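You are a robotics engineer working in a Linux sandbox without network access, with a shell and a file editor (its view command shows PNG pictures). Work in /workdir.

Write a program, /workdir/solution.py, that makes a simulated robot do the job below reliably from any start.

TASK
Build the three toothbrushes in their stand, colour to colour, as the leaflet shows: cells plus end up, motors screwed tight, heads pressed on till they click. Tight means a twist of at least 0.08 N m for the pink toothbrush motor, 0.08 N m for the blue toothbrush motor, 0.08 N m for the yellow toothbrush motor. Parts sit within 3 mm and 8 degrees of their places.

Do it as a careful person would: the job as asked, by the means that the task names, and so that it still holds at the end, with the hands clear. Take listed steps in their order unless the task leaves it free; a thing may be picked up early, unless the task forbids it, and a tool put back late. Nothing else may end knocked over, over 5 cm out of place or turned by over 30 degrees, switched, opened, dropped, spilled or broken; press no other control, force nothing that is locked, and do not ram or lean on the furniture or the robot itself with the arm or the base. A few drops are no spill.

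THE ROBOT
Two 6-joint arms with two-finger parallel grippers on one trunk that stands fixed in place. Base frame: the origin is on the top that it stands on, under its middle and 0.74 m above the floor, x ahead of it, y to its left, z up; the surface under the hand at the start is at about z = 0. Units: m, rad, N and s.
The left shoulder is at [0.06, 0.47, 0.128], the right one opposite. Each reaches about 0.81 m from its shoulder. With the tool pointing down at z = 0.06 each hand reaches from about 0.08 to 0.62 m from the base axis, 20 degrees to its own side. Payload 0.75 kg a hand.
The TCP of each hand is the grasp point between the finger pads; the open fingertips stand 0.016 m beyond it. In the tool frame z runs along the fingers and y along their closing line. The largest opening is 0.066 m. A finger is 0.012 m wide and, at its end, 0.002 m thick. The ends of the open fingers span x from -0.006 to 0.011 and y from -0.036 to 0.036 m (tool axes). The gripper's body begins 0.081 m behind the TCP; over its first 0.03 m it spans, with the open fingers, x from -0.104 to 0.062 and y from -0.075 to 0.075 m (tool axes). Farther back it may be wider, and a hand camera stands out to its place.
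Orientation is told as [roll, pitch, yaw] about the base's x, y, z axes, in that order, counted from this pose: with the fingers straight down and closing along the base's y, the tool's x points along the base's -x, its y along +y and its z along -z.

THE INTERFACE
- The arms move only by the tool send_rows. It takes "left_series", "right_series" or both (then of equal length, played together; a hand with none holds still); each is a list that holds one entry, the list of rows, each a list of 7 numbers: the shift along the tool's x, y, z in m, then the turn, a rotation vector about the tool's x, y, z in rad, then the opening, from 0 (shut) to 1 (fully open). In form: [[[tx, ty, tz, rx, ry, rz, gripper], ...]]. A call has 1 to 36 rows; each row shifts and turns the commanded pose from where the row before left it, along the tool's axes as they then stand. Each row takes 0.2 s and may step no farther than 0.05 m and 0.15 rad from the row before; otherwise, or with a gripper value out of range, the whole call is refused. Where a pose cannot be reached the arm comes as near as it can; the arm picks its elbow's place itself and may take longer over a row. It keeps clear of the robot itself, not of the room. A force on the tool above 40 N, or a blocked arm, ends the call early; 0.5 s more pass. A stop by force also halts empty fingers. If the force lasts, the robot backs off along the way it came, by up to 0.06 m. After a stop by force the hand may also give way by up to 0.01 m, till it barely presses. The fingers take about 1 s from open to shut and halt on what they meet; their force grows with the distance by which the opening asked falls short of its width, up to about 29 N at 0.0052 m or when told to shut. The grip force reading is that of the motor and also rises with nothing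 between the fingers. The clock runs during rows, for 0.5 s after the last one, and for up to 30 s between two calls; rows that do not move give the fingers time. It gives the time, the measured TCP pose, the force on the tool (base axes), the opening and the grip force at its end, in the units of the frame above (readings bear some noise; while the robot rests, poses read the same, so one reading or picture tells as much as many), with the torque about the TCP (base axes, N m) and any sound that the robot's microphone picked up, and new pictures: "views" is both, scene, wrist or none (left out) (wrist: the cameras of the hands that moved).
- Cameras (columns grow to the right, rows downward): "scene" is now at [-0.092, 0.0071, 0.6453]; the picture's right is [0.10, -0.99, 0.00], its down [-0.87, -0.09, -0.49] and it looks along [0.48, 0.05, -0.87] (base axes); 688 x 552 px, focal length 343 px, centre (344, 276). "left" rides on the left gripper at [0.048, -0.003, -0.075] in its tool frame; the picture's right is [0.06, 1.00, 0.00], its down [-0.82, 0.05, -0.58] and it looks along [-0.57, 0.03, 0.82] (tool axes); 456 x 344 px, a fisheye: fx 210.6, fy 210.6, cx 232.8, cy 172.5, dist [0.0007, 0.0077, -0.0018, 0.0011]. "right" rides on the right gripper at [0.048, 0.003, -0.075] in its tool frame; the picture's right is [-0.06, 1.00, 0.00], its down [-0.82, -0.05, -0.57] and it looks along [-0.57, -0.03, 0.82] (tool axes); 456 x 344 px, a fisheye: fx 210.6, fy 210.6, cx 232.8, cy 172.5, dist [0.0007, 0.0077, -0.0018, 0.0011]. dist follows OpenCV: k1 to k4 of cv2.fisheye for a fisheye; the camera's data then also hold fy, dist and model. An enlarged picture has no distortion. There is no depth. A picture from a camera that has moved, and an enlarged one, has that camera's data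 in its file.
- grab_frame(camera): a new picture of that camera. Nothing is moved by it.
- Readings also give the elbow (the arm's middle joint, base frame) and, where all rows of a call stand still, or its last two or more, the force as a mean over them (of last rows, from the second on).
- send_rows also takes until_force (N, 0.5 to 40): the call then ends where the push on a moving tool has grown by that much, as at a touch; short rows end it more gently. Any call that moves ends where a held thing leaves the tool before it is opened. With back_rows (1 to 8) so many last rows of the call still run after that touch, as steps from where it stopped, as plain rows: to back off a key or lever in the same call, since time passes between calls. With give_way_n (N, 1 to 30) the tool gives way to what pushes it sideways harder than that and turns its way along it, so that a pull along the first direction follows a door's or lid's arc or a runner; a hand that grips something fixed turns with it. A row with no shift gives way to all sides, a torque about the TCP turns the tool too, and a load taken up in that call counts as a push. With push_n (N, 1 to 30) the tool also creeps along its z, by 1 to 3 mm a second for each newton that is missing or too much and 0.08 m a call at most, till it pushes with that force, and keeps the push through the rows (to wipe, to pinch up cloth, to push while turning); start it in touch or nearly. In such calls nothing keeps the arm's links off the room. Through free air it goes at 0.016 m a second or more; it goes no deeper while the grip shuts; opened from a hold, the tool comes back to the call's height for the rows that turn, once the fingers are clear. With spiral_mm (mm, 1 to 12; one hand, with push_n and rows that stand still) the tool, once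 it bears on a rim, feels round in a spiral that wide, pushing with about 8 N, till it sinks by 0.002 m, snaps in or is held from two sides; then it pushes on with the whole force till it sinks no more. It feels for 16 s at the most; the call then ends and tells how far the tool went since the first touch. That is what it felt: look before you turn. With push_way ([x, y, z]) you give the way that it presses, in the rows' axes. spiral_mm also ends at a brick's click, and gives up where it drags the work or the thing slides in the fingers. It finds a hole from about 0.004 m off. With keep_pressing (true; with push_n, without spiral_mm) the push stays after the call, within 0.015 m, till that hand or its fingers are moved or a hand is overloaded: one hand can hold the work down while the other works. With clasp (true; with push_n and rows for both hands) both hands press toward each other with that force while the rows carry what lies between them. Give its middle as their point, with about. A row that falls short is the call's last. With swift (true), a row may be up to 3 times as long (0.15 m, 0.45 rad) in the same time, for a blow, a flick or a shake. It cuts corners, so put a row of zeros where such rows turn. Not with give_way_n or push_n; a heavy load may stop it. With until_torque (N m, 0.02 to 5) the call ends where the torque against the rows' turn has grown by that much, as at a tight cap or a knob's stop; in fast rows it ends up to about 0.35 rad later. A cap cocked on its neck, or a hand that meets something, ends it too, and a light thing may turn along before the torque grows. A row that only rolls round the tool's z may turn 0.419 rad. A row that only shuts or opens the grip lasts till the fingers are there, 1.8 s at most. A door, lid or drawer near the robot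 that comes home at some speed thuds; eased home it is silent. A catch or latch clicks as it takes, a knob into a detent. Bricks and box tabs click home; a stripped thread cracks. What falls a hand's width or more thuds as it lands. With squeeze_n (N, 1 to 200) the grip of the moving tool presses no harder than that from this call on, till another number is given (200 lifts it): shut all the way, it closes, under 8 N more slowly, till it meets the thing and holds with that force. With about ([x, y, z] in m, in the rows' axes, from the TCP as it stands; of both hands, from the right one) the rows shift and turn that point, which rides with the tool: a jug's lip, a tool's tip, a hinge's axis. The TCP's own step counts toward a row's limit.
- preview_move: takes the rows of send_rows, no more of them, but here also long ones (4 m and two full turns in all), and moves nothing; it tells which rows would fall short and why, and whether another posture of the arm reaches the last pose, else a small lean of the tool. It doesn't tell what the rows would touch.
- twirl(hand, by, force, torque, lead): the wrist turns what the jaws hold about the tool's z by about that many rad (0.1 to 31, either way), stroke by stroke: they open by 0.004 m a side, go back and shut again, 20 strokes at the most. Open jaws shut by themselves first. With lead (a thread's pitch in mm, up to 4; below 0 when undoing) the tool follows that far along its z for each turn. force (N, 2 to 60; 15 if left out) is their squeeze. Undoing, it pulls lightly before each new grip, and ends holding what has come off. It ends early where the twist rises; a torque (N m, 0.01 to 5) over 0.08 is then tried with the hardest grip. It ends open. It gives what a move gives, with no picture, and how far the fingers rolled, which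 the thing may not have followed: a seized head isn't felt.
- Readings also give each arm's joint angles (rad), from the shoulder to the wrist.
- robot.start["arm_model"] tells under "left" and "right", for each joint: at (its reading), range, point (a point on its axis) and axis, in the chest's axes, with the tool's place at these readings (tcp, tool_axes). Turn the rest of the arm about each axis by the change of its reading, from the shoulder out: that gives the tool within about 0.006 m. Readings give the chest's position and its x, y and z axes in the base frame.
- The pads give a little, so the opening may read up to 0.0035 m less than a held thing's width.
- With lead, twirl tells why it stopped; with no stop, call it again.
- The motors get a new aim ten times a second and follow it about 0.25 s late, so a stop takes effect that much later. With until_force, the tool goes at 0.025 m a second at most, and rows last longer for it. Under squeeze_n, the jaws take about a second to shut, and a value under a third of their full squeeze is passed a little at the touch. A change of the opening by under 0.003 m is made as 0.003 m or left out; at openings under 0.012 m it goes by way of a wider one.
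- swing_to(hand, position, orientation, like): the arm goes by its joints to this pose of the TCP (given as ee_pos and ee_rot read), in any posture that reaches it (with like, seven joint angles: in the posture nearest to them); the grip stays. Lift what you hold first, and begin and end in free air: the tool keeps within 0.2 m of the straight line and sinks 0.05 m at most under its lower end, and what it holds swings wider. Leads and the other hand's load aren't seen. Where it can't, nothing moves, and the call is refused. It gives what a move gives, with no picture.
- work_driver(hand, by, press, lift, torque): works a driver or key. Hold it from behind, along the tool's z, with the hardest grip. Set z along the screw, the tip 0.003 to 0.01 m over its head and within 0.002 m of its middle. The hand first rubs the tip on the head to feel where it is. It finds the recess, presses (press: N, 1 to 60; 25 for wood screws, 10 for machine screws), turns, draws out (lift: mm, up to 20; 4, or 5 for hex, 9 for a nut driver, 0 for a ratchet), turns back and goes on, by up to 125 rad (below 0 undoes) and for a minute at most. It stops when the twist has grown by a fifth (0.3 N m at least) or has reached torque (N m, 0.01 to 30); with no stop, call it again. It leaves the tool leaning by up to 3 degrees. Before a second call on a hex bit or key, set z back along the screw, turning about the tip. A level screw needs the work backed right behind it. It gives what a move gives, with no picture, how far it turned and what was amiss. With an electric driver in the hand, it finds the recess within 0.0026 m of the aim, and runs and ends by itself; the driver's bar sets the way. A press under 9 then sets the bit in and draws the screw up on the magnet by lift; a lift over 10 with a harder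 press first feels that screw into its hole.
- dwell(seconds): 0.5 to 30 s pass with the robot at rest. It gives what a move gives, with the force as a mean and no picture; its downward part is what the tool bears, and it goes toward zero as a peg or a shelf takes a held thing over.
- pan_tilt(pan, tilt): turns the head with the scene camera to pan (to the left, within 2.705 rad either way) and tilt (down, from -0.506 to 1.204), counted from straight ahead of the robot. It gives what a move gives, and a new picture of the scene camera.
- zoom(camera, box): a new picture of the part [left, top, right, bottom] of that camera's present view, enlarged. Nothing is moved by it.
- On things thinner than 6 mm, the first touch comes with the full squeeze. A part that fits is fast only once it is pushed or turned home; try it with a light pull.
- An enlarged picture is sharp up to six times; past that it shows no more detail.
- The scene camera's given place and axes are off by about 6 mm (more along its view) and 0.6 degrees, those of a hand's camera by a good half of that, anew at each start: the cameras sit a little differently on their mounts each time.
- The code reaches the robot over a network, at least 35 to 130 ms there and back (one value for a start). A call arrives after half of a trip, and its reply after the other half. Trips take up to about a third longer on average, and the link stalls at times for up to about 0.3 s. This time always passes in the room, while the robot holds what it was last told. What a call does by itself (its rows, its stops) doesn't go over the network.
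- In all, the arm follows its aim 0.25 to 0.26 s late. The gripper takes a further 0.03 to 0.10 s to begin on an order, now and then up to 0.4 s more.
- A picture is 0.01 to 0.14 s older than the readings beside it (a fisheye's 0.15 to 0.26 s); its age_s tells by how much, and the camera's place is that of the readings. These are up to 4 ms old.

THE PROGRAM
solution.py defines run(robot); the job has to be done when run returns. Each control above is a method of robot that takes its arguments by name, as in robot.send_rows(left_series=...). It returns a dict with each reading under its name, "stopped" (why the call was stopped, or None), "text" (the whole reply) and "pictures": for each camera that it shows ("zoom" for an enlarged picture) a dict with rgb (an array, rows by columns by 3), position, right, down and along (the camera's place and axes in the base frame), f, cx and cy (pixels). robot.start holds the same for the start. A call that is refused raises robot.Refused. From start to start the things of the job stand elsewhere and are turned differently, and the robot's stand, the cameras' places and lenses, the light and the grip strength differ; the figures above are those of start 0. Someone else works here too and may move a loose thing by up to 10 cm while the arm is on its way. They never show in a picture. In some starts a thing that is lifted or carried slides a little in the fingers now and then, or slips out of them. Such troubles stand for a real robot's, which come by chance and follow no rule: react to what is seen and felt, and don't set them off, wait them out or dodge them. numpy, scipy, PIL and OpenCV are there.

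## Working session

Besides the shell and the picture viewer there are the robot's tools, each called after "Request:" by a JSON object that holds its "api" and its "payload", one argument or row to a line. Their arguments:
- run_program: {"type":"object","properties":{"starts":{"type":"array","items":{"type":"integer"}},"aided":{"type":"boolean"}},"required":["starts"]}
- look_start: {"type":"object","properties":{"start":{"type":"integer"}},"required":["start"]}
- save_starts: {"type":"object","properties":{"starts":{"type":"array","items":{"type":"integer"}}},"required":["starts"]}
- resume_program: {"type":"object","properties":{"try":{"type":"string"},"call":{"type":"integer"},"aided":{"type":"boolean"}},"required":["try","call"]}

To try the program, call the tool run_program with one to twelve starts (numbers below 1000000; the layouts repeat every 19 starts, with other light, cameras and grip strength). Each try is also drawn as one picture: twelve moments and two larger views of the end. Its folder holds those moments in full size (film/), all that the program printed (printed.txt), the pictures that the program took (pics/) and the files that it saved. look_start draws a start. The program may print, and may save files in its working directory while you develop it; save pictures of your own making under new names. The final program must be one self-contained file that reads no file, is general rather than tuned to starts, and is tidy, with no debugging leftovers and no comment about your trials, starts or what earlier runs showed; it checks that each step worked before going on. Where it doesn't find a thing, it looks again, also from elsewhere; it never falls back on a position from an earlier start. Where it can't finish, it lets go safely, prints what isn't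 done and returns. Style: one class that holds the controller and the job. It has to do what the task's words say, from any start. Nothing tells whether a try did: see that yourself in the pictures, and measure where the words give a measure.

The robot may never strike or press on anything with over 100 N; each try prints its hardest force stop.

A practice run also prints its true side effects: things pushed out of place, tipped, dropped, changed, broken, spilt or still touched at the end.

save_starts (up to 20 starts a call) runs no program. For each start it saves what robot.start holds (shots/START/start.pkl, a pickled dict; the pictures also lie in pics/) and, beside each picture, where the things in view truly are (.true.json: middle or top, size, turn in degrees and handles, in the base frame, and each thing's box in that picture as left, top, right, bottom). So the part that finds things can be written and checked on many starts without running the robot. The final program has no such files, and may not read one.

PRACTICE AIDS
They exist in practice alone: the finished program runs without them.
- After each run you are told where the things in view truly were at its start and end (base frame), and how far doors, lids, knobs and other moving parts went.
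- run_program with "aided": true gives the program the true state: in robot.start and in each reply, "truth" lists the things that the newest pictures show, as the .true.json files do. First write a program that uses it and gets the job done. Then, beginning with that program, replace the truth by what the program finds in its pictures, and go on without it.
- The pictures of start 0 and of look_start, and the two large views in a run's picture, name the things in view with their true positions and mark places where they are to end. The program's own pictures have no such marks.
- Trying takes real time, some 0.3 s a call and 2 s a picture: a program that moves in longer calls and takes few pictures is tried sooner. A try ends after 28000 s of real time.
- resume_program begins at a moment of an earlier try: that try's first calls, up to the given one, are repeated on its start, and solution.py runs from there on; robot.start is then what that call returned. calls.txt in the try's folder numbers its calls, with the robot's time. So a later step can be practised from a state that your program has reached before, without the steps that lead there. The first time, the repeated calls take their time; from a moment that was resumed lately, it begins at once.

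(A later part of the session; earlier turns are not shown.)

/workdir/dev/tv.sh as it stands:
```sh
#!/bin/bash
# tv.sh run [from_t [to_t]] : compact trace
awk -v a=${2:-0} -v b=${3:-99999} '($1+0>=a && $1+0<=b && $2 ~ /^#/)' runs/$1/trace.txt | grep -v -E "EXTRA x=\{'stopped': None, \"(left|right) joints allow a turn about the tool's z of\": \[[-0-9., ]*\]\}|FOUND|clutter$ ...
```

```bash
cd /workdir; cat src/d_arm.py
```

```text
# ---------------------------------------------------------------------------------------------------------------------
# The arms. Joint angles come in two kinds: as read from the motors, and true, with the estimated errors added.

TOOL_DOWN = np.diag([-1.0, 1.0, -1.0])
JOINTS = [0, 1, 3, 4, 5, 6]
JOINT_PLAY = np.array([0.0028, 0.0023, 0.0075, 0.0035, 0.0038, 0.0035])
PLAY_PER_LOAD = np.array([0, 0.0018, 0, 0, 0, 0])
GIVE_PER_LOAD = np.array([0, 0.0030, 0.0023, 0.012, 0.008, 0])
JOG_SCATTER = np.array([0.0012, 0.0020, 0.0015, 0.003, 0.003, 0.003])
BASE, OFFSETS, SAG, EYE, LOCAL = slice(0, 6), slice(6, 12), slice(12, 16), slice(16, 22), slice(22, 28)
ERROR_SPREAD = np.array([0.012, 0.012, 0.004, 0.010, 0.014, 0.030, 0.008, 0.008, 0.010, 0.040, 0.025, 0.035,
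                         0.002, 0.003, 0.006, 0.006, 0.004, 0.004, 0.005, 0.004, 0.004, 0.004,
                         0.0008, 0.0008, 0.001, 0.002, 0.002, 0.002])
BOARD_DRIFT = np.array([0.0004, 0.0004, 0.0002, 0.0005, 0.0005, 0.001])


def tool_reading(reply, name):
    turn = Rotation.from_euler('xyz', reply[name + '_ee_rot']).as_matrix()
    return frame(reply[name + '_ee_pos'], turn @ TOOL_DOWN)


def make_arm(start, name):
    model = start['arm_model'][name]
    points, tcp = np.array(model['point'])[JOINTS], np.array(model['tcp'])
    angles, side = np.array(model['at'])[JOINTS], -np.sign(model['axis'][0][2])
    upper = points[2] - points[1]
    heading = rotation(-side * angles[0] * Z) @ X
    return Record(name=name, side=side, limits=np.array(model['range'])[JOINTS],
                  shoulder=points[1] + start['chest position'], lean=np.arctan2(upper @ heading, upper[2]) - angles[1],
                  lengths=(norm(upper), norm(points[4] - points[2]), norm(tcp - points[4])),
                  eye=inverse(tool_reading(start, name)) @ told_pose(start['pictures'][name]),
                  base=np.eye(4), errors=np.zeros(len(ERROR_SPREAD)), spread=np.diag(ERROR_SPREAD ** 2), sighted=None,
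                  read=None, aim=None, way=np.zeros(6), trim=np.zeros(6), grip=1.0, opening=None, load=None,
                  shunned=[])


def turns(axis, angles):
    skew = cross(np.eye(3), axis)
    angles = np.asarray(angles)[..., None, None]
    return np.eye(3) + np.sin(angles) * skew + (1 - np.cos(angles)) * (skew @ skew)


def links(arm, joints):
    """Elbow, wrist, tool pose and the joints' gravity loads in the base frame, for any number of joint vectors."""
    q = np.moveaxis(joints, -1, 0)
    spin = -arm.side * Z
    waist = turns(spin, q[0])
    upper = (waist @ turns(Y, q[1] + arm.lean))[..., 2] * arm.lengths[0]
    forearm = waist @ turns(Y, q[1] + q[2]) @ turns(spin, q[3])
    axes = forearm @ turns(Y, q[4]) @ turns(spin, q[5])
    fore, hand = forearm[..., 2] * arm.lengths[1], axes[..., 2] * arm.lengths[2]
    tool = np.zeros(q.shape[1:] + (4, 4))
    tool[..., :3, :3], tool[..., :3, 3], tool[..., 3, 3] = axes, arm.shoulder + upper + fore + hand, 1
    moments = (20 * upper + 12.5 * fore + 4.4 * hand, 12.5 * fore + 4.4 * hand, 4.4 * hand, 4.4 * hand)
    hinges = (waist[..., 1], waist[..., 1], forearm @ spin, forearm[..., 1])
    loads = np.stack([np.sum(hinge * cross(moment, -Z), axis=-1) for hinge, moment in zip(hinges, moments)], axis=-1)
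    return Record(elbow=arm.shoulder + upper, wrist=arm.shoulder + upper + fore, tool=tool, loads=loads)


def solve_joints(arm, tools):
    """The joint angles, elbow up, for any number of tool poses in the base frame; out of reach the arm is straight."""
    upper, fore, hand = arm.lengths
    wrist = tools[..., :3, 3] - tools[..., :3, 2] * hand - arm.shoulder
    heading, distance = np.arctan2(wrist[..., 1], wrist[..., 0]), norm(wrist)
    pitch = np.arctan2(norm(wrist[..., :2]), wrist[..., 2])

    def corner(near, far):
        return np.arccos(np.clip((near ** 2 + distance ** 2 - far ** 2) / (2 * near * distance), -1, 1))
    shoulder, forearm = pitch - corner(upper, fore) - arm.lean, pitch + corner(fore, upper)
    rest = np.swapaxes(turns(Z, heading) @ turns(Y, forearm), -1, -2) @ tools[..., :3, :3]
    return np.stack([-arm.side * heading, shoulder, forearm - shoulder,
                     -arm.side * np.arctan2(rest[..., 1, 2], rest[..., 0, 2]),
                     np.arccos(np.clip(rest[..., 2, 2], -1, 1)),
                     -arm.side * np.arctan2(rest[..., 2, 1], -rest[..., 2, 0])], axis=-1)


def lead(arm, joints):
    """How far the soft joints' aims must lie from these readings, against gravity and friction."""
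    loads = np.pad(links(arm, joints).loads, 1)
    return arm.way * (JOINT_PLAY + PLAY_PER_LOAD * np.abs(loads)) - GIVE_PER_LOAD * loads


def rows_to(arm, aim):
    """The rows that take the arm's aim to these joint angles."""
    change = offset(links(arm, aim).tool, links(arm, arm.aim).tool)
    count = int(np.ceil(max(norm(change[:3]) / 0.046, norm(change[3:]) / 0.14, 1)))
    tools, arm.aim = links(arm, np.linspace(arm.aim, aim, count + 1)).tool, aim
    return [[*offset(inverse(a) @ b, np.eye(4)).tolist(), arm.grip] for a, b in zip(tools, tools[1:])]


def joint_errors(arm, joints, errors):
    sag = links(arm, joints).loads * errors[SAG]
    return errors[OFFSETS] + errors[LOCAL] + np.pad(sag, [(0, 0)] * (sag.ndim - 1) + [(1, 1)])


def base_pose(arm, errors):
    """Where the base frame lies in the world, as far as this arm is concerned."""
    return nudged(arm.base @ frame(arm.shoulder), errors[BASE]) @ frame(-arm.shoulder)


def true_joints(arm):
    return arm.read + joint_errors(arm, arm.read, arm.errors)


def read_joints(arm, joints):
    """What the motors read when the joints truly stand at these angles."""
    return joints - joint_errors(arm, joints - joint_errors(arm, joints, arm.errors), arm.errors)


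def tool_pose(arm, joints=None):
    return base_pose(arm, arm.errors) @ links(arm, true_joints(arm) if joints is None else joints).tool


def joints_for(arm, tools):
    return solve_joints(arm, inverse(base_pose(arm, arm.errors)) @ tools)


def eye_pose(arm, errors):
    """The hand camera's pose in the tool frame."""
    return nudged(arm.eye, errors[EYE])


def camera_pose(arm, errors):
    tool = links(arm, arm.read + joint_errors(arm, arm.read, errors)).tool
    return base_pose(arm, errors) @ tool @ eye_pose(arm, errors)


def forget_local_errors(arm):
    """The part of the joint errors that no rule explains fades as the arm moves away from its last sighting."""
    kept = 0.0 if arm.sighted is None else np.exp(-norm(arm.read - arm.sighted) / 1.5)
    fade = np.ones(len(arm.errors))
    fade[LOCAL] = kept
    arm.errors = arm.errors * fade
    arm.spread = arm.spread * np.outer(fade, fade) + np.diag((1 - fade ** 2) * ERROR_SPREAD ** 2)
    arm.spread[BASE, BASE] += np.diag(BOARD_DRIFT ** 2)
    arm.sighted = arm.read


def error_slopes(arm, seen_pose):
    """How the pose seen_pose(errors) changes with each of the arm's errors."""
    now = seen_pose(arm.errors)
    steps = np.eye(len(arm.errors)) * 1e-6
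    return np.column_stack([offset(seen_pose(arm.errors + step), now) / 1e-6 for step in steps])


def learn_errors(arm, slopes, found, information):
    """Kalman update of the arm's errors from a pose that was found this step away from where it was expected."""
    gain = arm.spread @ slopes.T @ np.linalg.solve(np.eye(6) + information @ slopes @ arm.spread @ slopes.T, information)
    arm.errors = arm.errors + gain @ found
    arm.spread = arm.spread - gain @ slopes @ arm.spread
    arm.spread = (arm.spread + arm.spread.T) / 2
```

Request:
{"api": "run_program", "payload": {
  "starts": [0,3,9],
  "aided": true
}}

```text
start 0: the program ran to its end; ended at 2655 s after 1685 calls; force stops 0; side effects: none; picture: runs/024_start0/film.png
truly, at the start (base frame, m): pink toothbrush handle middle [0.291, 0.211, 0.049], turned -90.0 degrees; toothbrush dry cell middle [0.203, 0.179, 0.039], turned 28.0 degrees; pink name ring middle [0.189, -0.146, 0.018], turned -47.0 degrees; blue toothbrush handle middle [0.348, 0.401, 0.012], turned -138.0 degrees; toothbrush dry cell middle [0.201, 0.211, 0.039], turned -90.0 degrees; blue name ring middle [0.227, 0.139, 0.018], turned 57.0 degrees; yellow toothbrush handle middle [0.25, 0.182, 0.049], turned -102.0 degrees; toothbrush dry cell middle [0.254, 0.255, 0.039], turned 134.0 degrees; yellow name ring middle [0.171, -0.227, 0.018], turned -90.0 degrees; pink toothbrush motor middle [0.351, -0.24, 0.012], turned 32.0 degrees; pink bristled brush head middle [0.229, -0.171, 0.052], turned -90.0 degrees; blue toothbrush motor middle [0.285, 0.088, 0.026], turned 148.0 degrees; blue bristled brush head middle [0.229, -0.227, 0.052], turned -90.0 degrees; yellow toothbrush motor middle [0.267, -0.18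, 0.026], turned -168.0 degrees; yellow bristled brush head middle [0.229, -0.115, 0.052], turned -90.0 degrees; toothbrush leaflet middle [0.448, 0.025, 0.133], turned -90.0 degrees
truly, at the end (base frame, m): pink toothbrush handle middle [0.231, 0.082, 0.061], turned -94.0 degrees; toothbrush dry cell middle [0.25, -0.092, 0.025], turned -85.0 degrees; pink name ring middle [0.189, -0.146, 0.018], turned -47.0 degrees; blue toothbrush handle middle [0.231, 0.021, 0.061], turned -93.0 degrees; blue name ring middle [0.227, 0.139, 0.018], turned 57.0 degrees; yellow toothbrush handle middle [0.226, -0.094, 0.026], turned 95.0 degrees; yellow name ring middle [0.171, -0.227, 0.018], turned -90.0 degrees; pink toothbrush motor middle [0.231, 0.082, 0.128], turned 50.0 degrees; pink bristled brush head middle [0.229, -0.171, 0.052], turned -90.0 degrees; blue toothbrush motor middle [0.231, 0.021, 0.128], turned 57.0 degrees; blue bristled brush head middle [0.229, -0.227, 0.052], turned -90.0 degrees; yellow toothbrush motor middle [0.223, -0.038, 0.091], turned -150.0 degrees; yellow bristled brush head middle [0.256, -0.149, 0.022], turned -150.0 degrees; small yellow t-shirt middle [0.349, -0.401, 0.032], its own corners (two of the hem, then the upper outer ends) [[0.27, -0.405, 0.001], [0.342, -0.397, 0.001], [0.398, -0.499, 0.001], [0.294, -0.324, 0.001]], the middle of its top edge [0.433, -0.423, 0.005], 20% lying open; toothbrush leaflet middle [0.448, 0.025, 0.133], turned -90.0 degrees; stone toothbrush stand middle [0.231, 0.021, 0.032], turned -90.0 degrees
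Trouble: the yellow motor does not go in
Trouble: the yellow motor has slid too far in the fingers
Trouble: the yellow motor has slid too far in the fingers
Trouble: the yellow motor has slid too far in the fingers
Trouble: the yellow motor is not in its seat
Trouble: the yellow motor is not where it was
Trouble: the yellow motor is not where it was
Trouble: the yellow motor is not where it was
Trouble: the yellow motor is not where it was
Not done: yellow motor, pink ring, blue ring, yellow ring, pink head, blue head, yellow head
t=2655

start 3: the program ran to its end; ended at 1446 s after 790 calls; force stops 1, the hardest at 40 N; side effects: none; picture: runs/024_start3/film.png
truly, at the start (base frame, m): pink toothbrush handle middle [0.305, 0.112, 0.049], turned -163.0 degrees; toothbrush dry cell middle [0.15, -0.037, 0.039], turned -155.0 degrees; pink name ring middle [0.137, -0.148, 0.018], turned 150.0 degrees; blue toothbrush handle middle [0.378, 0.289, 0.035], turned 159.0 degrees; toothbrush dry cell middle [0.239, 0.222, 0.039], turned 116.0 degrees; blue name ring middle [0.237, -0.266, 0.008], turned 4.0 degrees; yellow toothbrush handle middle [0.289, 0.055, 0.049], turned 116.0 degrees; toothbrush dry cell middle [0.177, 0.299, 0.039], turned 29.0 degrees; yellow name ring middle [0.163, -0.246, 0.018], turned -75.0 degrees; pink toothbrush motor middle [0.182, -0.191, 0.027], turned -130.0 degrees; pink bristled brush head middle [0.229, -0.171, 0.052], turned -90.0 degrees; blue toothbrush motor middle [0.307, -0.007, 0.027], turned 84.0 degrees; blue bristled brush head middle [0.229, -0.227, 0.052], turned -90.0 degrees; yellow toothbrush motor middle [0.316, -0.142, 0.027], turned -133.0 degrees; yellow bristled brush head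 middle [0.229, -0.115, 0.052], turned -90.0 degrees; toothbrush leaflet middle [0.445, -0.008, 0.133], turned -90.0 degrees
truly, at the end (base frame, m): pink toothbrush handle middle [0.232, 0.082, 0.061], turned -91.0 degrees; pink name ring middle [0.231, 0.082, 0.151], turned -109.0 degrees; blue toothbrush handle middle [0.231, 0.02, 0.061], turned 87.0 degrees; blue name ring middle [0.231, 0.021, 0.151], turned 52.0 degrees; yellow toothbrush handle middle [0.231, -0.042, 0.061], turned 90.0 degrees; yellow name ring middle [0.231, -0.041, 0.151], turned 16.0 degrees; pink toothbrush motor middle [0.232, 0.082, 0.128], turned 28.0 degrees; pink bristled brush head middle [0.229, 0.082, 0.193], turned -92.0 degrees; blue toothbrush motor middle [0.231, 0.02, 0.128], turned 15.0 degrees; blue bristled brush head middle [0.229, 0.021, 0.193], turned -95.0 degrees; yellow toothbrush motor middle [0.231, -0.042, 0.128], turned 29.0 degrees; yellow bristled brush head middle [0.229, -0.042, 0.193], turned -91.0 degrees; small yellow t-shirt middle [0.349, -0.401, 0.032], its own corners (two of the hem, then the upper outer ends) [[0.27, -0.405, 0.001], [0.342, -0.397, 0.001], [0.398, -0.499, 0.001], [0.294, -0.324, 0.001]], the middle of its top edge [0.433, -0.423, 0.005], 20% lying open; stone toothbrush stand middle [0.231, 0.02, 0.032], turned -90.0 degrees; toothbrush leaflet middle [0.445, -0.008, 0.133], turned -90.0 degrees; toothbrush parts board middle [0.231, 0.02, 0.014], turned -90.0 degrees
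Trouble: the dry cell is not where it was
Trouble: the right arm was stopped: stopped in row 8 (right hand): the force on the tool passed its limit at 40 N (the readings are from after the stop); the commanded pose is now the measured one
All three toothbrushes are built.
t=1446

start 9: the program ran to its end; ended at 1355 s after 799 calls; force stops 0; side effects: none; picture: runs/024_start9/film.png
truly, at the start (base frame, m): pink toothbrush handle middle [0.2, 0.158, 0.049], turned -22.0 degrees; toothbrush dry cell middle [0.118, 0.166, 0.039], turned 66.0 degrees; pink name ring middle [0.031, -0.148, 0.004], turned 21.0 degrees; blue toothbrush handle middle [0.325, 0.288, 0.012], turned 78.0 degrees; toothbrush dry cell middle [0.079, 0.223, 0.025], turned -110.0 degrees; blue name ring middle [0.243, -0.271, 0.004], turned -64.0 degrees; yellow toothbrush handle middle [0.245, 0.022, 0.049], turned -85.0 degrees; toothbrush dry cell middle [0.081, 0.312, 0.025], turned -155.0 degrees; yellow name ring middle [0.09, -0.206, 0.018], turned -10.0 degrees; pink toothbrush motor middle [0.269, -0.219, 0.025], turned 124.0 degrees; pink bristled brush head middle [0.179, -0.171, 0.052], turned -90.0 degrees; blue toothbrush motor middle [0.251, -0.079, 0.027], turned -171.0 degrees; blue bristled brush head middle [0.179, -0.227, 0.052], turned -90.0 degrees; yellow toothbrush motor middle [0.241, -0.171, 0.055], turned -90.0 degrees; yellow bristled brush head middle [0.179, -0.115, 0.052], turned -90.0 degrees; toothbrush leaflet middle [0.391, 0.02, 0.133], turned -90.0 degrees
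truly, at the end (base frame, m): pink toothbrush handle middle [0.181, 0.082, 0.061], turned -92.0 degrees; blue toothbrush handle middle [0.181, 0.02, 0.061], turned -93.0 degrees; blue name ring middle [0.181, 0.021, 0.151], turned -5.0 degrees; yellow toothbrush handle middle [0.181, -0.042, 0.061], turned -92.0 degrees; yellow name ring middle [0.182, -0.041, 0.151], turned 23.0 degrees; pink toothbrush motor middle [0.181, 0.082, 0.128], turned 180.0 degrees; pink bristled brush head middle [0.179, 0.083, 0.193], turned -92.0 degrees; blue toothbrush motor middle [0.181, 0.02, 0.128], turned 152.0 degrees; blue bristled brush head middle [0.179, 0.02, 0.193], turned -92.0 degrees; yellow toothbrush motor middle [0.181, -0.042, 0.128], turned 122.0 degrees; yellow bristled brush head middle [0.179, -0.042, 0.193], turned -90.0 degrees; small yellow t-shirt middle [0.299, -0.401, 0.032], its own corners (two of the hem, then the upper outer ends) [[0.22, -0.405, 0.001], [0.292, -0.397, 0.001], [0.348, -0.499, 0.001], [0.244, -0.324, 0.001]], the middle of its top edge [0.383, -0.423, 0.005], 20% lying open; toothbrush leaflet middle [0.391, 0.02, 0.133], turned -90.0 degrees; stone toothbrush stand middle [0.181, 0.02, 0.032], turned -90.0 degrees; toothbrush parts board middle [0.181, 0.02, 0.014], turned -90.0 degrees
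Trouble: the dry cell is not where it was
Trouble: the dry cell is not where it was
Trouble: the dry cell is not where it was
All three toothbrushes are built.
t=1355
```

```bash
cd /workdir; X="look|travelled|homed|near|lower|CHECK|stack|  room|opened|load|refit" W=170 dev/tv.sh 024_start0 | head -150
```

```text
 1.4 #3 eye arm=left hits=87.1 share=0.978 d=[ 2. 1.2 3.8 -1.7 2.5 4.1]
 2.6 #6 eye arm=right hits=81.6 share=0.938 d=[ 4. 2.4 0.3 -3.1 1.6 4.6]
 11.6 #14 scene hits=506 share=0.775 d=[ 0.4 -0.2 -0.1 0.4 3.3 -1. ]
 44.0 #35 MOVE part=yellow handle arm=left cost=0.0165 lean=0 w=26 pocket=2 goal=[ 0. -62. 26.]
 59.0 #45 shut op=22.2 d=[-0.3 0.4 -0.4 -0.3 -0.2 -0.2]
 65.9 #51 sunk at=[ -0.1 -62.5 46.4] F=[-1.8 1.3 1. ]
 66.8 #52 sunk at=[ -0.3 -61.8 42.8] F=[-1.2 4.4 -0.8]
 76.2 #61 MOVE part=blue handle arm=left cost=3.82 lean=58 w=26 pocket=1 goal=[ 0. 0. 26.]
 94.0 #66 MOVE part=pink handle arm=left cost=0.0143 lean=0 w=26 pocket=0 goal=[ 0. 62. 26.]
 113.1 #76 shut op=22.2 d=[-0.2 0.4 0.8 -3.4 -2.6 0.3]
 120.3 #82 sunk at=[-0.5 62.5 44.4] F=[-0.8 1.8 0.3]
 128.3 #90 MOVE part=blue handle arm=left cost=2.37 lean=47 w=26 pocket=1 goal=[ 0. 0. 26.]
 147.6 #100 shut op=22.2 d=[ 0.1 -0.5 0. -2.5 2.4 0.1]
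 168.5 #112 sunk at=[ 0.6 0.6 45.7] F=[-1.7 3.1 0.8]
 178.3 #122 MOVE part=dry cell arm=left cost=0.301 lean=0 w=14 pocket=0 goal=[ 0. 62. 60.]
 195.8 #132 shut op=12.5 d=[ 0.3 -0.6 -0.1 -2.4 -5. -4. ]
 205.3 #141 sunk at=[ 1. 60.8 92. ] F=[0.3 0. 1.3]
 206.1 #142 sunk at=[ 1.2 61.1 88.8] F=[-1.3 2. 0.1]
 215.8 #152 MOVE part=dry cell arm=left cost=0.303 lean=0 w=14 pocket=1 goal=[ 0. 0. 60.]
 227.4 #161 shut op=12.5 d=[-0.4 -0.1 -0.2 -1.6 -3.3 -2.4]
 241.2 #174 sunk at=[ 0.1 0.3 90.3] F=[-0.2 1. 0.3]
 250.8 #184 MOVE part=dry cell arm=left cost=0.449 lean=12 w=14 pocket=2 goal=[ 0. -62. 60.]
 263.4 #195 shut op=12.5 d=[ 0.1 -0.3 -0. -1.1 2.5 13.2]
 276.1 #206 sunk at=[ 0. -62.5 89.6] F=[-1.2 2.7 -0.6]
 285.7 #216 MOVE part=blue motor arm=right cost=2.66 lean=72 w=25 pocket=1 goal=[ 0. 0. 94.]
 300.4 #221 MOVE part=blue motor arm=right cost=2.21 lean=72 w=25 pocket=1 goal=[ 0. 0. 94.]
 312.2 #230 shut op=24.2 d=[-0.3 -0.1 0.7 -4.4 -2.2 2.2]
 332.4 #244 sunk at=[-0.5 -1. 93.5] F=[-1.1 -1.3 2.4]
 338.2 #250 SCREW arm=left cost=0.00979
 405.4 #259 twirled d=[ -0.1 1.8 -17.4 -12.7 7.3 -704.2] op=65.9 x={'fingers rolled': 6.999, 'strokes': 4}
 500.5 #267 twirled d=[ 0.7 -0. -0.6 6.6 11. -2593.3] op=65.9 x={'fingers rolled': 6.981, 'strokes': 7}
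 554.0 #275 twirled d=[ 0.4 0.3 1. 2.2 17. -1720.7] op=35.5 x={'fingers rolled': 6.999, 'strokes': 6}
 579.1 #283 STOP why=the twist at the wrist rose to the torque asked for
 579.1 #283 twirled d=[ 2. -0.4 -1.3 -1. -3.5 -1575.2] op=36.3 x={'stopped': 'the twist at the wrist rose to the torque asked for', 'fingers rolled': 1.571, 'strokes': 3}
 587.6 #289 MOVE part=pink motor arm=right cost=4.2 lean=90 w=25 pocket=None goal=[-125. -201. 12.6]
 605.6 #294 MOVE part=pink motor arm=right cost=3.68 lean=90 w=25 pocket=None goal=[-125. -201. 12.6]
 622.3 #304 shut op=23.4 d=[ 0.9 -0.4 -0.4 0.8 -2.8 -0.2]
 641.4 #317 MOVE part=pink motor arm=left cost=1.33 lean=58 w=25 pocket=0 goal=[ 0. 62. 94.]
 663.4 #328 shut op=23 d=[-0.2 0. 0.3 -6.5 -4.3 6.8]
 679.0 #337 sunk at=[ 1. 61.7 94. ] F=[-2.2 1.3 3.9]
 684.8 #343 SCREW arm=left cost=0.0116
 752.0 #349 twirled d=[ -0.3 -4.6 6.5 8. 1.7 -705.9] op=65.9 x={'fingers rolled': 6.999, 'strokes': 4}
 796.8 #357 twirled d=[ 1.2 -0.3 -1.4 8.7 6.9 -841.4] op=56.6 x={'fingers rolled': 6.999, 'strokes': 4}
 837.6 #369 twirled d=[ 2.2 0.9 -0.2 2.7 4. -703. ] op=34.7 x={'fingers rolled': 6.999, 'strokes': 4}
 860.9 #377 STOP why=the twist at the wrist rose to the torque asked for
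 860.9 #377 twirled d=[ -0.1 -0.4 -1.5 -2.9 7. -1574.1] op=35.5 x={'stopped': 'the twist at the wrist rose to the torque asked for', 'fingers rolled': 1.518, 'strokes': 3
 869.5 #383 MOVE part=yellow motor arm=right cost=4.12 lean=72 w=8 pocket=2 goal=[ 0. -62. 94.]
 884.1 #388 MOVE part=yellow motor arm=right cost=3.71 lean=72 w=8 pocket=2 goal=[ 0. -62. 94.]
 897.8 #401 shut op=6.6 d=[ 0.6 -0.4 0.3 0.2 -1.6 -2.2]
 916.6 #413 sunk at=[ -0.1 -62.7 95.5] F=[-0.4 -2.3 3.8]
 917.5 #414 sunk at=[ 0.4 -62.2 95.3] F=[-1.4 -1.2 5.5]
 918.3 #415 sunk at=[ -0. -60.9 95.4] F=[-1.5 -3.2 6.3]
1066.4 #591 sunk at=[ -1.7 -61.4 96.2] F=[0.7 0.1 6.5]
1067.2 #592 sunk at=[ -0.9 -60.8 96.4] F=[0.6 0. 7.9]
1068.2 #593 sunk at=[ 0.1 -60.5 96. ] F=[-0.8 -1.9 9.3]
1080.6 #608 sunk at=[ -4.4 -63.9 96. ] F=[0.9 1.2 3.5]
1081.4 #609 sunk at=[ -3.7 -63.4 96.2] F=[-0.5 -1.6 6.8]
1082.3 #610 sunk at=[ -2.7 -62.5 95.8] F=[-0.3 -0.4 6.4]
1091.1 #621 sunk at=[ -3.4 -62.1 95.9] F=[-0.2 -1.2 5.3]
1091.9 #622 sunk at=[ -2.4 -61.6 95.8] F=[-1.6 -0.8 6.3]
1092.9 #623 sunk at=[ -1. -60.3 95.8] F=[-0.3 -0.9 8.1]
1100.3 #632 TROUBLE why=the yellow motor does not go in
1127.7 #655 scene hits=545 share=0.835 d=[-0.3 -0.1 -0.1 -0. 17.5 -0.4]
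1153.8 #676 MOVE part=yellow motor arm=right cost=1.5 lean=72 w=25 pocket=2 goal=[ 0. -62. 94.]
1169.2 #688 shut op=23 d=[-0.1 0.7 1.5 10.3 -2.5 14. ]
1290.8 #817 TROUBLE why=the yellow motor has slid too far in the fingers
1322.3 #841 scene hits=521 share=0.799 d=[ 0.3 -0.2 0.2 1.3 3.1 0.8]
1349.2 #862 MOVE part=yellow motor arm=right cost=2.09 lean=72 w=25 pocket=2 goal=[ 0. -62. 94.]
1363.2 #874 shut op=23.8 d=[ 0.6 0.7 0.5 -2.2 -4.4 4.8]
1477.4 #1001 TROUBLE why=the yellow motor has slid too far in the fingers
1503.3 #1024 scene hits=522 share=0.801 d=[ 0.2 -0.2 -0.3 0. 4.5 -2.2]
1530.8 #1045 MOVE part=yellow motor arm=right cost=1.23 lean=58 w=25 pocket=2 goal=[ 0. -62. 94.]
1539.8 #1049 MOVE part=yellow motor arm=right cost=1.25 lean=58 w=25 pocket=2 goal=[ 0. -62. 94.]
1550.8 #1060 shut op=23.4 d=[ 1. 1.1 0.5 2.8 -0.5 0.2]
1594.5 #1107 TROUBLE why=the yellow motor has slid too far in the fingers
1619.1 #1129 scene hits=528 share=0.809 d=[ 0.1 -0.1 -0.2 -1.3 3.9 -3.3]
1645.0 #1150 MOVE part=yellow motor arm=right cost=1.5 lean=72 w=25 pocket=2 goal=[ 0. -62. 94.]
1658.0 #1159 shut op=23 d=[-0.6 -0.6 -0.7 -3.4 1.2 -2.2]
1670.3 #1167 sunk at=[ -4.9 -58.2 92. ] F=[ 0.5 -1. 0.4]
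1692.8 #1179 TROUBLE why=the yellow motor is not in its seat
1704.2 #1191 scene hits=514 share=0.786 d=[-0. -0.3 -0.3 2.2 12.8 -0.1]
1779.7 #1236 MOVE part=yellow motor arm=right cost=2.35 lean=58 w=8 pocket=2 goal=[ 0. -62. 94.]
1785.8 #1239 TROUBLE why=the yellow motor is not where it was
1801.4 #1251 scene hits=502 share=0.767 d=[ 0.1 -0.3 -0.3 0.6 9.6 -0.6]
1877.7 #1296 MOVE part=yellow motor arm=right cost=3.56 lean=72 w=8 pocket=2 goal=[ 0. -62. 94.]
1886.7 #1300 MOVE part=yellow motor arm=right cost=1.97 lean=58 w=8 pocket=2 goal=[ 0. -62. 94.]
1892.9 #1304 MOVE part=yellow motor arm=right cost=3.25 lean=90 w=8 pocket=2 goal=[ 0. -62. 94.]
1904.7 #1308 MOVE part=yellow motor arm=right cost=2.05 lean=58 w=8 pocket=2 goal=[ 0. -62. 94.]
1915.0 #1312 MOVE part=yellow motor arm=right cost=3.31 lean=90 w=8 pocket=2 goal=[ 0. -62. 94.]
1926.6 #1316 MOVE part=yellow motor arm=right cost=3.26 lean=90 w=8 pocket=2 goal=[ 0. -62. 94.]
1932.2 #1320 MOVE part=yellow motor arm=right cost=3.26 lean=90 w=8 pocket=2 goal=[ 0. -62. 94.]
1937.6 #1324 MOVE part=yellow motor arm=right cost=2.04 lean=58 w=8 pocket=2 goal=[ 0. -62. 94.]
1948.1 #1328 MOVE part=yellow motor arm=right cost=3.3 lean=90 w=8 pocket=2 goal=[ 0. -62. 94.]
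1960.1 #1332 MOVE part=yellow motor arm=right cost=3.25 lean=90 w=8 pocket=2 goal=[ 0. -62. 94.]
1965.7 #1336 MOVE part=yellow motor arm=right cost=3.15 lean=58 w=8 pocket=2 goal=[ 0. -62. 94.]
1974.9 #1339 TROUBLE why=the yellow motor is not where it was
1990.1 #1351 scene hits=486 share=0.744 d=[ 0.3 -0.2 -0.2 1.3 5.4 -0.7]
2066.0 #1396 MOVE part=yellow motor arm=right cost=3.76 lean=72 w=8 pocket=2 goal=[ 0. -62. 94.]
2073.1 #1399 TROUBLE why=the yellow motor is not where it was
2088.4 #1411 scene hits=501 share=0.767 d=[-0. -0.2 -0.3 0.7 12.1 -0.8]
2161.5 #1456 MOVE part=yellow motor arm=right cost=4.32 lean=90 w=8 pocket=2 goal=[ 0. -62. 94.]
2169.4 #1460 MOVE part=yellow motor arm=right cost=2.23 lean=58 w=8 pocket=2 goal=[ 0. -62. 94.]
2180.0 #1464 MOVE part=yellow motor arm=right cost=3.58 lean=90 w=8 pocket=2 goal=[ 0. -62. 94.]
2191.8 #1468 MOVE part=yellow motor arm=right cost=2.08 lean=58 w=8 pocket=2 goal=[ 0. -62. 94.]
2201.9 #1472 MOVE part=yellow motor arm=right cost=3.33 lean=90 w=8 pocket=2 goal=[ 0. -62. 94.]
2213.4 #1476 MOVE part=yellow motor arm=right cost=3.26 lean=90 w=8 pocket=2 goal=[ 0. -62. 94.]
2218.4 #1480 MOVE part=yellow motor arm=right cost=1.9 lean=47 w=8 pocket=2 goal=[ 0. -62. 94.]
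2228.9 #1484 MOVE part=yellow motor arm=right cost=3.46 lean=90 w=8 pocket=2 goal=[ 0. -62. 94.]
2240.9 #1488 MOVE part=yellow motor arm=right cost=2.03 lean=58 w=8 pocket=2 goal=[ 0. -62. 94.]
2251.2 #1492 MOVE part=yellow motor arm=right cost=3.36 lean=90 w=8 pocket=2 goal=[ 0. -62. 94.]
2263.2 #1496 MOVE part=yellow motor arm=right cost=2.05 lean=58 w=8 pocket=2 goal=[ 0. -62. 94.]
2273.6 #1500 MOVE part=yellow motor arm=right cost=3.3 lean=90 w=8 pocket=2 goal=[ 0. -62. 94.]
2285.3 #1504 MOVE part=yellow motor arm=right cost=3.25 lean=90 w=8 pocket=2 goal=[ 0. -62. 94.]
2290.4 #1508 MOVE part=yellow motor arm=right cost=2.01 lean=58 w=8 pocket=2 goal=[ 0. -62. 94.]
2300.9 #1512 MOVE part=yellow motor arm=right cost=3.32 lean=90 w=8 pocket=2 goal=[ 0. -62. 94.]
2312.7 #1516 MOVE part=yellow motor arm=right cost=3.26 lean=90 w=8 pocket=2 goal=[ 0. -62. 94.]
2318.1 #1520 MOVE part=yellow motor arm=right cost=3.43 lean=90 w=8 pocket=2 goal=[ 0. -62. 94.]
2323.8 #1524 MOVE part=yellow motor arm=right cost=2.02 lean=58 w=8 pocket=2 goal=[ 0. -62. 94.]
2334.3 #1528 MOVE part=yellow motor arm=right cost=3.35 lean=90 w=8 pocket=2 goal=[ 0. -62. 94.]
2346.2 #1532 MOVE part=yellow motor arm=right cost=3.2 lean=90 w=8 pocket=2 goal=[ 0. -62. 94.]
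2351.5 #1536 MOVE part=yellow motor arm=right cost=2.01 lean=58 w=8 pocket=2 goal=[ 0. -62. 94.]
2361.9 #1540 MOVE part=yellow motor arm=right cost=3.32 lean=90 w=8 pocket=2 goal=[ 0. -62. 94.]
2373.9 #1544 MOVE part=yellow motor arm=right cost=3.26 lean=90 w=8 pocket=2 goal=[ 0. -62. 94.]
2379.3 #1548 MOVE part=yellow motor arm=right cost=1.96 lean=47 w=8 pocket=2 goal=[ 0. -62. 94.]
2390.1 #1552 MOVE part=yellow motor arm=right cost=3.51 lean=90 w=8 pocket=2 goal=[ 0. -62. 94.]
2402.2 #1556 MOVE part=yellow motor arm=right cost=2.08 lean=58 w=8 pocket=2 goal=[ 0. -62. 94.]
2412.7 #1560 MOVE part=yellow motor arm=right cost=3.32 lean=90 w=8 pocket=2 goal=[ 0. -62. 94.]
2424.5 #1564 MOVE part=yellow motor arm=right cost=3.22 lean=90 w=8 pocket=2 goal=[ 0. -62. 94.]
2429.8 #1568 MOVE part=yellow motor arm=right cost=1.91 lean=47 w=8 pocket=2 goal=[ 0. -62. 94.]
2440.6 #1572 MOVE part=yellow motor arm=right cost=3.48 lean=90 w=8 pocket=2 goal=[ 0. -62. 94.]
2452.5 #1576 MOVE part=yellow motor arm=right cost=2.06 lean=58 w=8 pocket=2 goal=[ 0. -62. 94.]
2462.8 #1580 MOVE part=yellow motor arm=right cost=3.3 lean=90 w=8 pocket=2 goal=[ 0. -62. 94.]
2474.7 #1584 MOVE part=yellow motor arm=right cost=3.25 lean=90 w=8 pocket=2 goal=[ 0. -62. 94.]
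2480.1 #1588 MOVE part=yellow motor arm=right cost=3.48 lean=90 w=8 pocket=2 goal=[ 0. -62. 94.]
2485.8 #1592 MOVE part=yellow motor arm=right cost=3.29 lean=90 w=8 pocket=2 goal=[ 0. -62. 94.]
2491.2 #1596 MOVE part=yellow motor arm=right cost=2.01 lean=58 w=8 pocket=2 goal=[ 0. -62. 94.]
2501.6 #1600 MOVE part=yellow motor arm=right cost=3.57 lean=90 w=8 pocket=2 goal=[ 0. -62. 94.]
2513.1 #1604 MOVE part=yellow motor arm=right cost=3.19 lean=90 w=8 pocket=2 goal=[ 0. -62. 94.]
2518.3 #1608 MOVE part=yellow motor arm=right cost=1.98 lean=47 w=8 pocket=2 goal=[ 0. -62. 94.]
2532.1 #1613 MOVE part=yellow motor arm=right cost=3.44 lean=90 w=8 pocket=2 goal=[ 0. -62. 94.]
2547.1 #1618 MOVE part=yellow motor arm=right cost=2.03 lean=58 w=8 pocket=2 goal=[ 0. -62. 94.]
2557.2 #1622 MOVE part=yellow motor arm=right cost=3.31 lean=90 w=8 pocket=2 goal=[ 0. -62. 94.]
2568.9 #1626 MOVE part=yellow motor arm=right cost=2.02 lean=58 w=8 pocket=2 goal=[ 0. -62. 94.]
2579.3 #1630 MOVE part=yellow motor arm=right cost=3.32 lean=90 w=8 pocket=2 goal=[ 0. -62. 94.]
2591.0 #1634 MOVE part=yellow motor arm=right cost=3.24 lean=90 w=8 pocket=2 goal=[ 0. -62. 94.]
2596.5 #1638 MOVE part=yellow motor arm=right cost=3.48 lean=90 w=8 pocket=2 goal=[ 0. -62. 94.]
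2606.7 #1647 shut op=0 d=[ 2.5 1.5 3.9 8.7 -8.1 -8.8]
2610.6 #1650 MOVE part=yellow motor arm=right cost=4.5 lean=90 w=8 pocket=2 goal=[ 0. -62. 94.]
2619.7 #1653 TROUBLE why=the yellow motor is not where it was
2634.8 #1665 scene hits=492 share=0.752 d=[ 0. -0.3 -0.2 0.9 11.5 -0.6]
```

View /workdir/runs/024_start3/film.png

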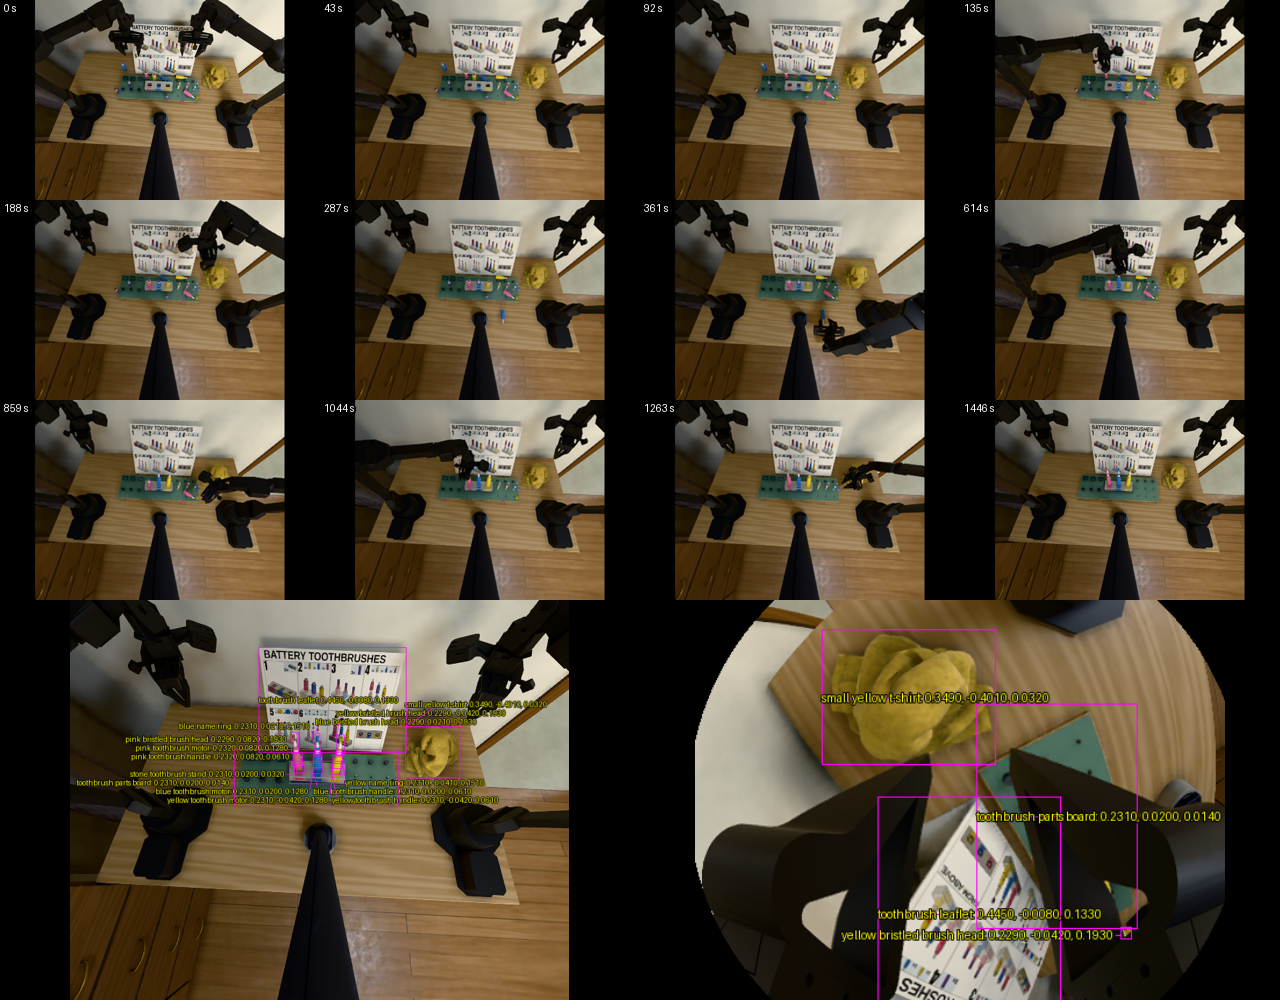

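```bash
cd /workdir; X="look|CHECK" W=230 dev/tv.sh 024_start0 869 1000
```

```text
 869.5 #383 MOVE part=yellow motor arm=right cost=4.12 lean=72 w=8 pocket=2 goal=[ 0. -62. 94.]
 875.5 #384 travelled arm=left lack=1.02 n=0 d=[ 0.6 1.2 0.1 1.3 -0.4 0.3] trim=[ 0.4 1.3 -0.8 1.8 0.9 0.3]
 882.6 #385 travelled arm=right lack=1.39e-14 n=1 d=[-0.6 -0.4 -0.8 -3. 2.3 -0.2] trim=[ 2.5 3.2 -4. 1.4 2.5 2. ]
 882.6 #387 refit part=yellow motor hits=190 share=0.901 d=[-0.1 0.7 1.7 5.4 1.1 -0.3] mid=[ 35.9 -198.8 26.9] spin=101 tilt=89.8 true=[ 36. -200. 26.]y-168.0t90 pic=48
 884.1 #388 MOVE part=yellow motor arm=right cost=3.71 lean=72 w=8 pocket=2 goal=[ 0. -62. 94.]
 887.7 #389 travelled arm=right lack=-4.16e-14 n=0 d=[-0.2 0.1 1.5 1.6 0. 0.9] trim=[ 2.4 3.9 -3.8 1.2 1.9 2.2]
 887.7 #391 refit part=yellow motor hits=185 share=0.902 d=[ 0. 0.1 -0. 4. 0.8 -1.4] mid=[ 36. -198.8 27. ] spin=102 tilt=89.6 true=[ 36. -200. 26.]y-168.0t90 pic=49
 892.2 #395 homed log=[0.8 0.8 0.6] d=[-0.7 -0.3 -0.1]
 893.3 #396 near d=[-0.6 0.2 0.2 -2. -1.2 -2. ] op=15.6
 895.8 #399 homed log=[0.8 0.7 0.4] d=[ 0.5 -0.6 0.3]
 897.8 #401 shut op=6.6 d=[ 0.6 -0.4 0.3 0.2 -1.6 -2.2]
 910.2 #404 travelled arm=right lack=0.0399 n=6 d=[-0.6 -0.7 -0.7 -1.2 6.5 2.2] trim=[ 1.3 5.2 -6.9 1.1 0.7 1.1]
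 910.2 #406 load part=yellow motor hits=55.3 share=0.778 d=[-0.1 -0.5 -0.4 0.7 -3.8 5.1] mid=[ -1.5 -64. 159.2] spin=105 tilt=2.57 true=[ -2. -63. 158.]y-90.0t3 pic=50
 910.2 #406 stack top=dry cell hits=46.5 share=0.816 at=[ -0.5 -63.2 107.4] axis=[-6.2 -0.3] pic=51
 910.2 #406 room room=[30.] slack=[0.7]
 911.4 #407 homed log=[0.6] d=[0.2 0.5 0.1]
 915.7 #412 homed log=[0.6 0.7 0.9 1.8 0.3] d=[0.1 0.3 0.4]
 916.6 #413 sunk at=[ -0.1 -62.7 95.5] F=[-0.4 -2.3 3.8]
 917.5 #414 sunk at=[ 0.4 -62.2 95.3] F=[-1.4 -1.2 5.5]
 918.3 #415 sunk at=[ -0. -60.9 95.4] F=[-1.5 -3.2 6.3]
 920.6 #419 load part=yellow motor hits=54.8 share=0.721 d=[ -0.6 -0.3 -1.2 0.4 -23.6 3. ] mid=[ -2.6 -64.7 159.9] spin=105 tilt=3.34 true=[ -3. -63. 159.]y-90.0t3 pic=52
 920.6 #419 stack top=dry cell hits=12.4 share=0.243 at=[ -1.7 -62.9 107.4] axis=[-21.1 0.9] pic=53
 920.6 #419 room room=[30.] slack=[0.7]
 944.3 #445 NOT homed log=[3.2 3.6 4. 3.8 3.9 3.7 3.9 4.3 4.3 4. 3.9 3.6 3.3 3.6 3.7 4.2 4.3 4.1 3.9 4. 4.2 4.3 3.9 4.5 4.5] d=[-3.5 2.5 5.7]
 946.6 #449 load part=yellow motor hits=62.3 share=0.798 d=[ -0.5 0.1 -2.3 -0.3 -33.5 -0.8] mid=[ -0.4 -64.7 159.6] spin=105 tilt=4.26 true=[ -1. -63. 159.]y-90.0t4 pic=54
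 946.6 #449 stack top=dry cell hits=16.5 share=0.412 at=[ -2.2 -63.4 107.4] axis=[-25. -1.8] pic=55
 946.6 #449 room room=[29.3] slack=[0.6]
 969.4 #475 NOT homed log=[3.2 3.1 3. 3.1 3.4 3.3 3.4 2.9 2.7 2.7 2.6 2.6 2.7 3.3 3.6 4.1 3.9 4.3 4.2 3.4 2.9 3.5 3.7 4.2 4. ] d=[-3.2 2. 5.5]
 971.5 #479 load part=yellow motor hits=63.1 share=0.779 d=[ -0.3 0.6 -3.9 -1. -46.5 -7.5] mid=[ -2.2 -65.2 159.7] spin=105 tilt=5.14 true=[ -3. -64. 158.]y-89.0t6 pic=56
 971.5 #479 stack top=dry cell hits=18 share=0.409 at=[ -4.2 -64.9 107.4] axis=[-48.6 -19.9] pic=57
 971.5 #479 room room=[26.5] slack=[0.6]
 994.5 #505 NOT homed log=[3.1 2.9 2.9 3. 3.6 3.5 2.8 3.1 2.9 3.5 3.4 3.4 4. 4.1 3.8 3.4 3.7 3.6 3.6 3.4 3.8 3.7 4.3 4.2 3.9] d=[-2.9 2.2 5.4]
 996.8 #509 load part=yellow motor hits=55.9 share=0.745 d=[ 0. 0.8 -4.3 -1.7 -51.7 -10.8] mid=[ -3. -65.6 159.6] spin=105 tilt=5.59 true=[ -4. -64. 158.]y-92.0t6 pic=58
 996.8 #509 stack top=dry cell hits=18 share=0.375 at=[ -6.1 -64.8 107.3] axis=[-69.8 -17.9] pic=59
 996.8 #509 room room=[23.4] slack=[0.6]
```

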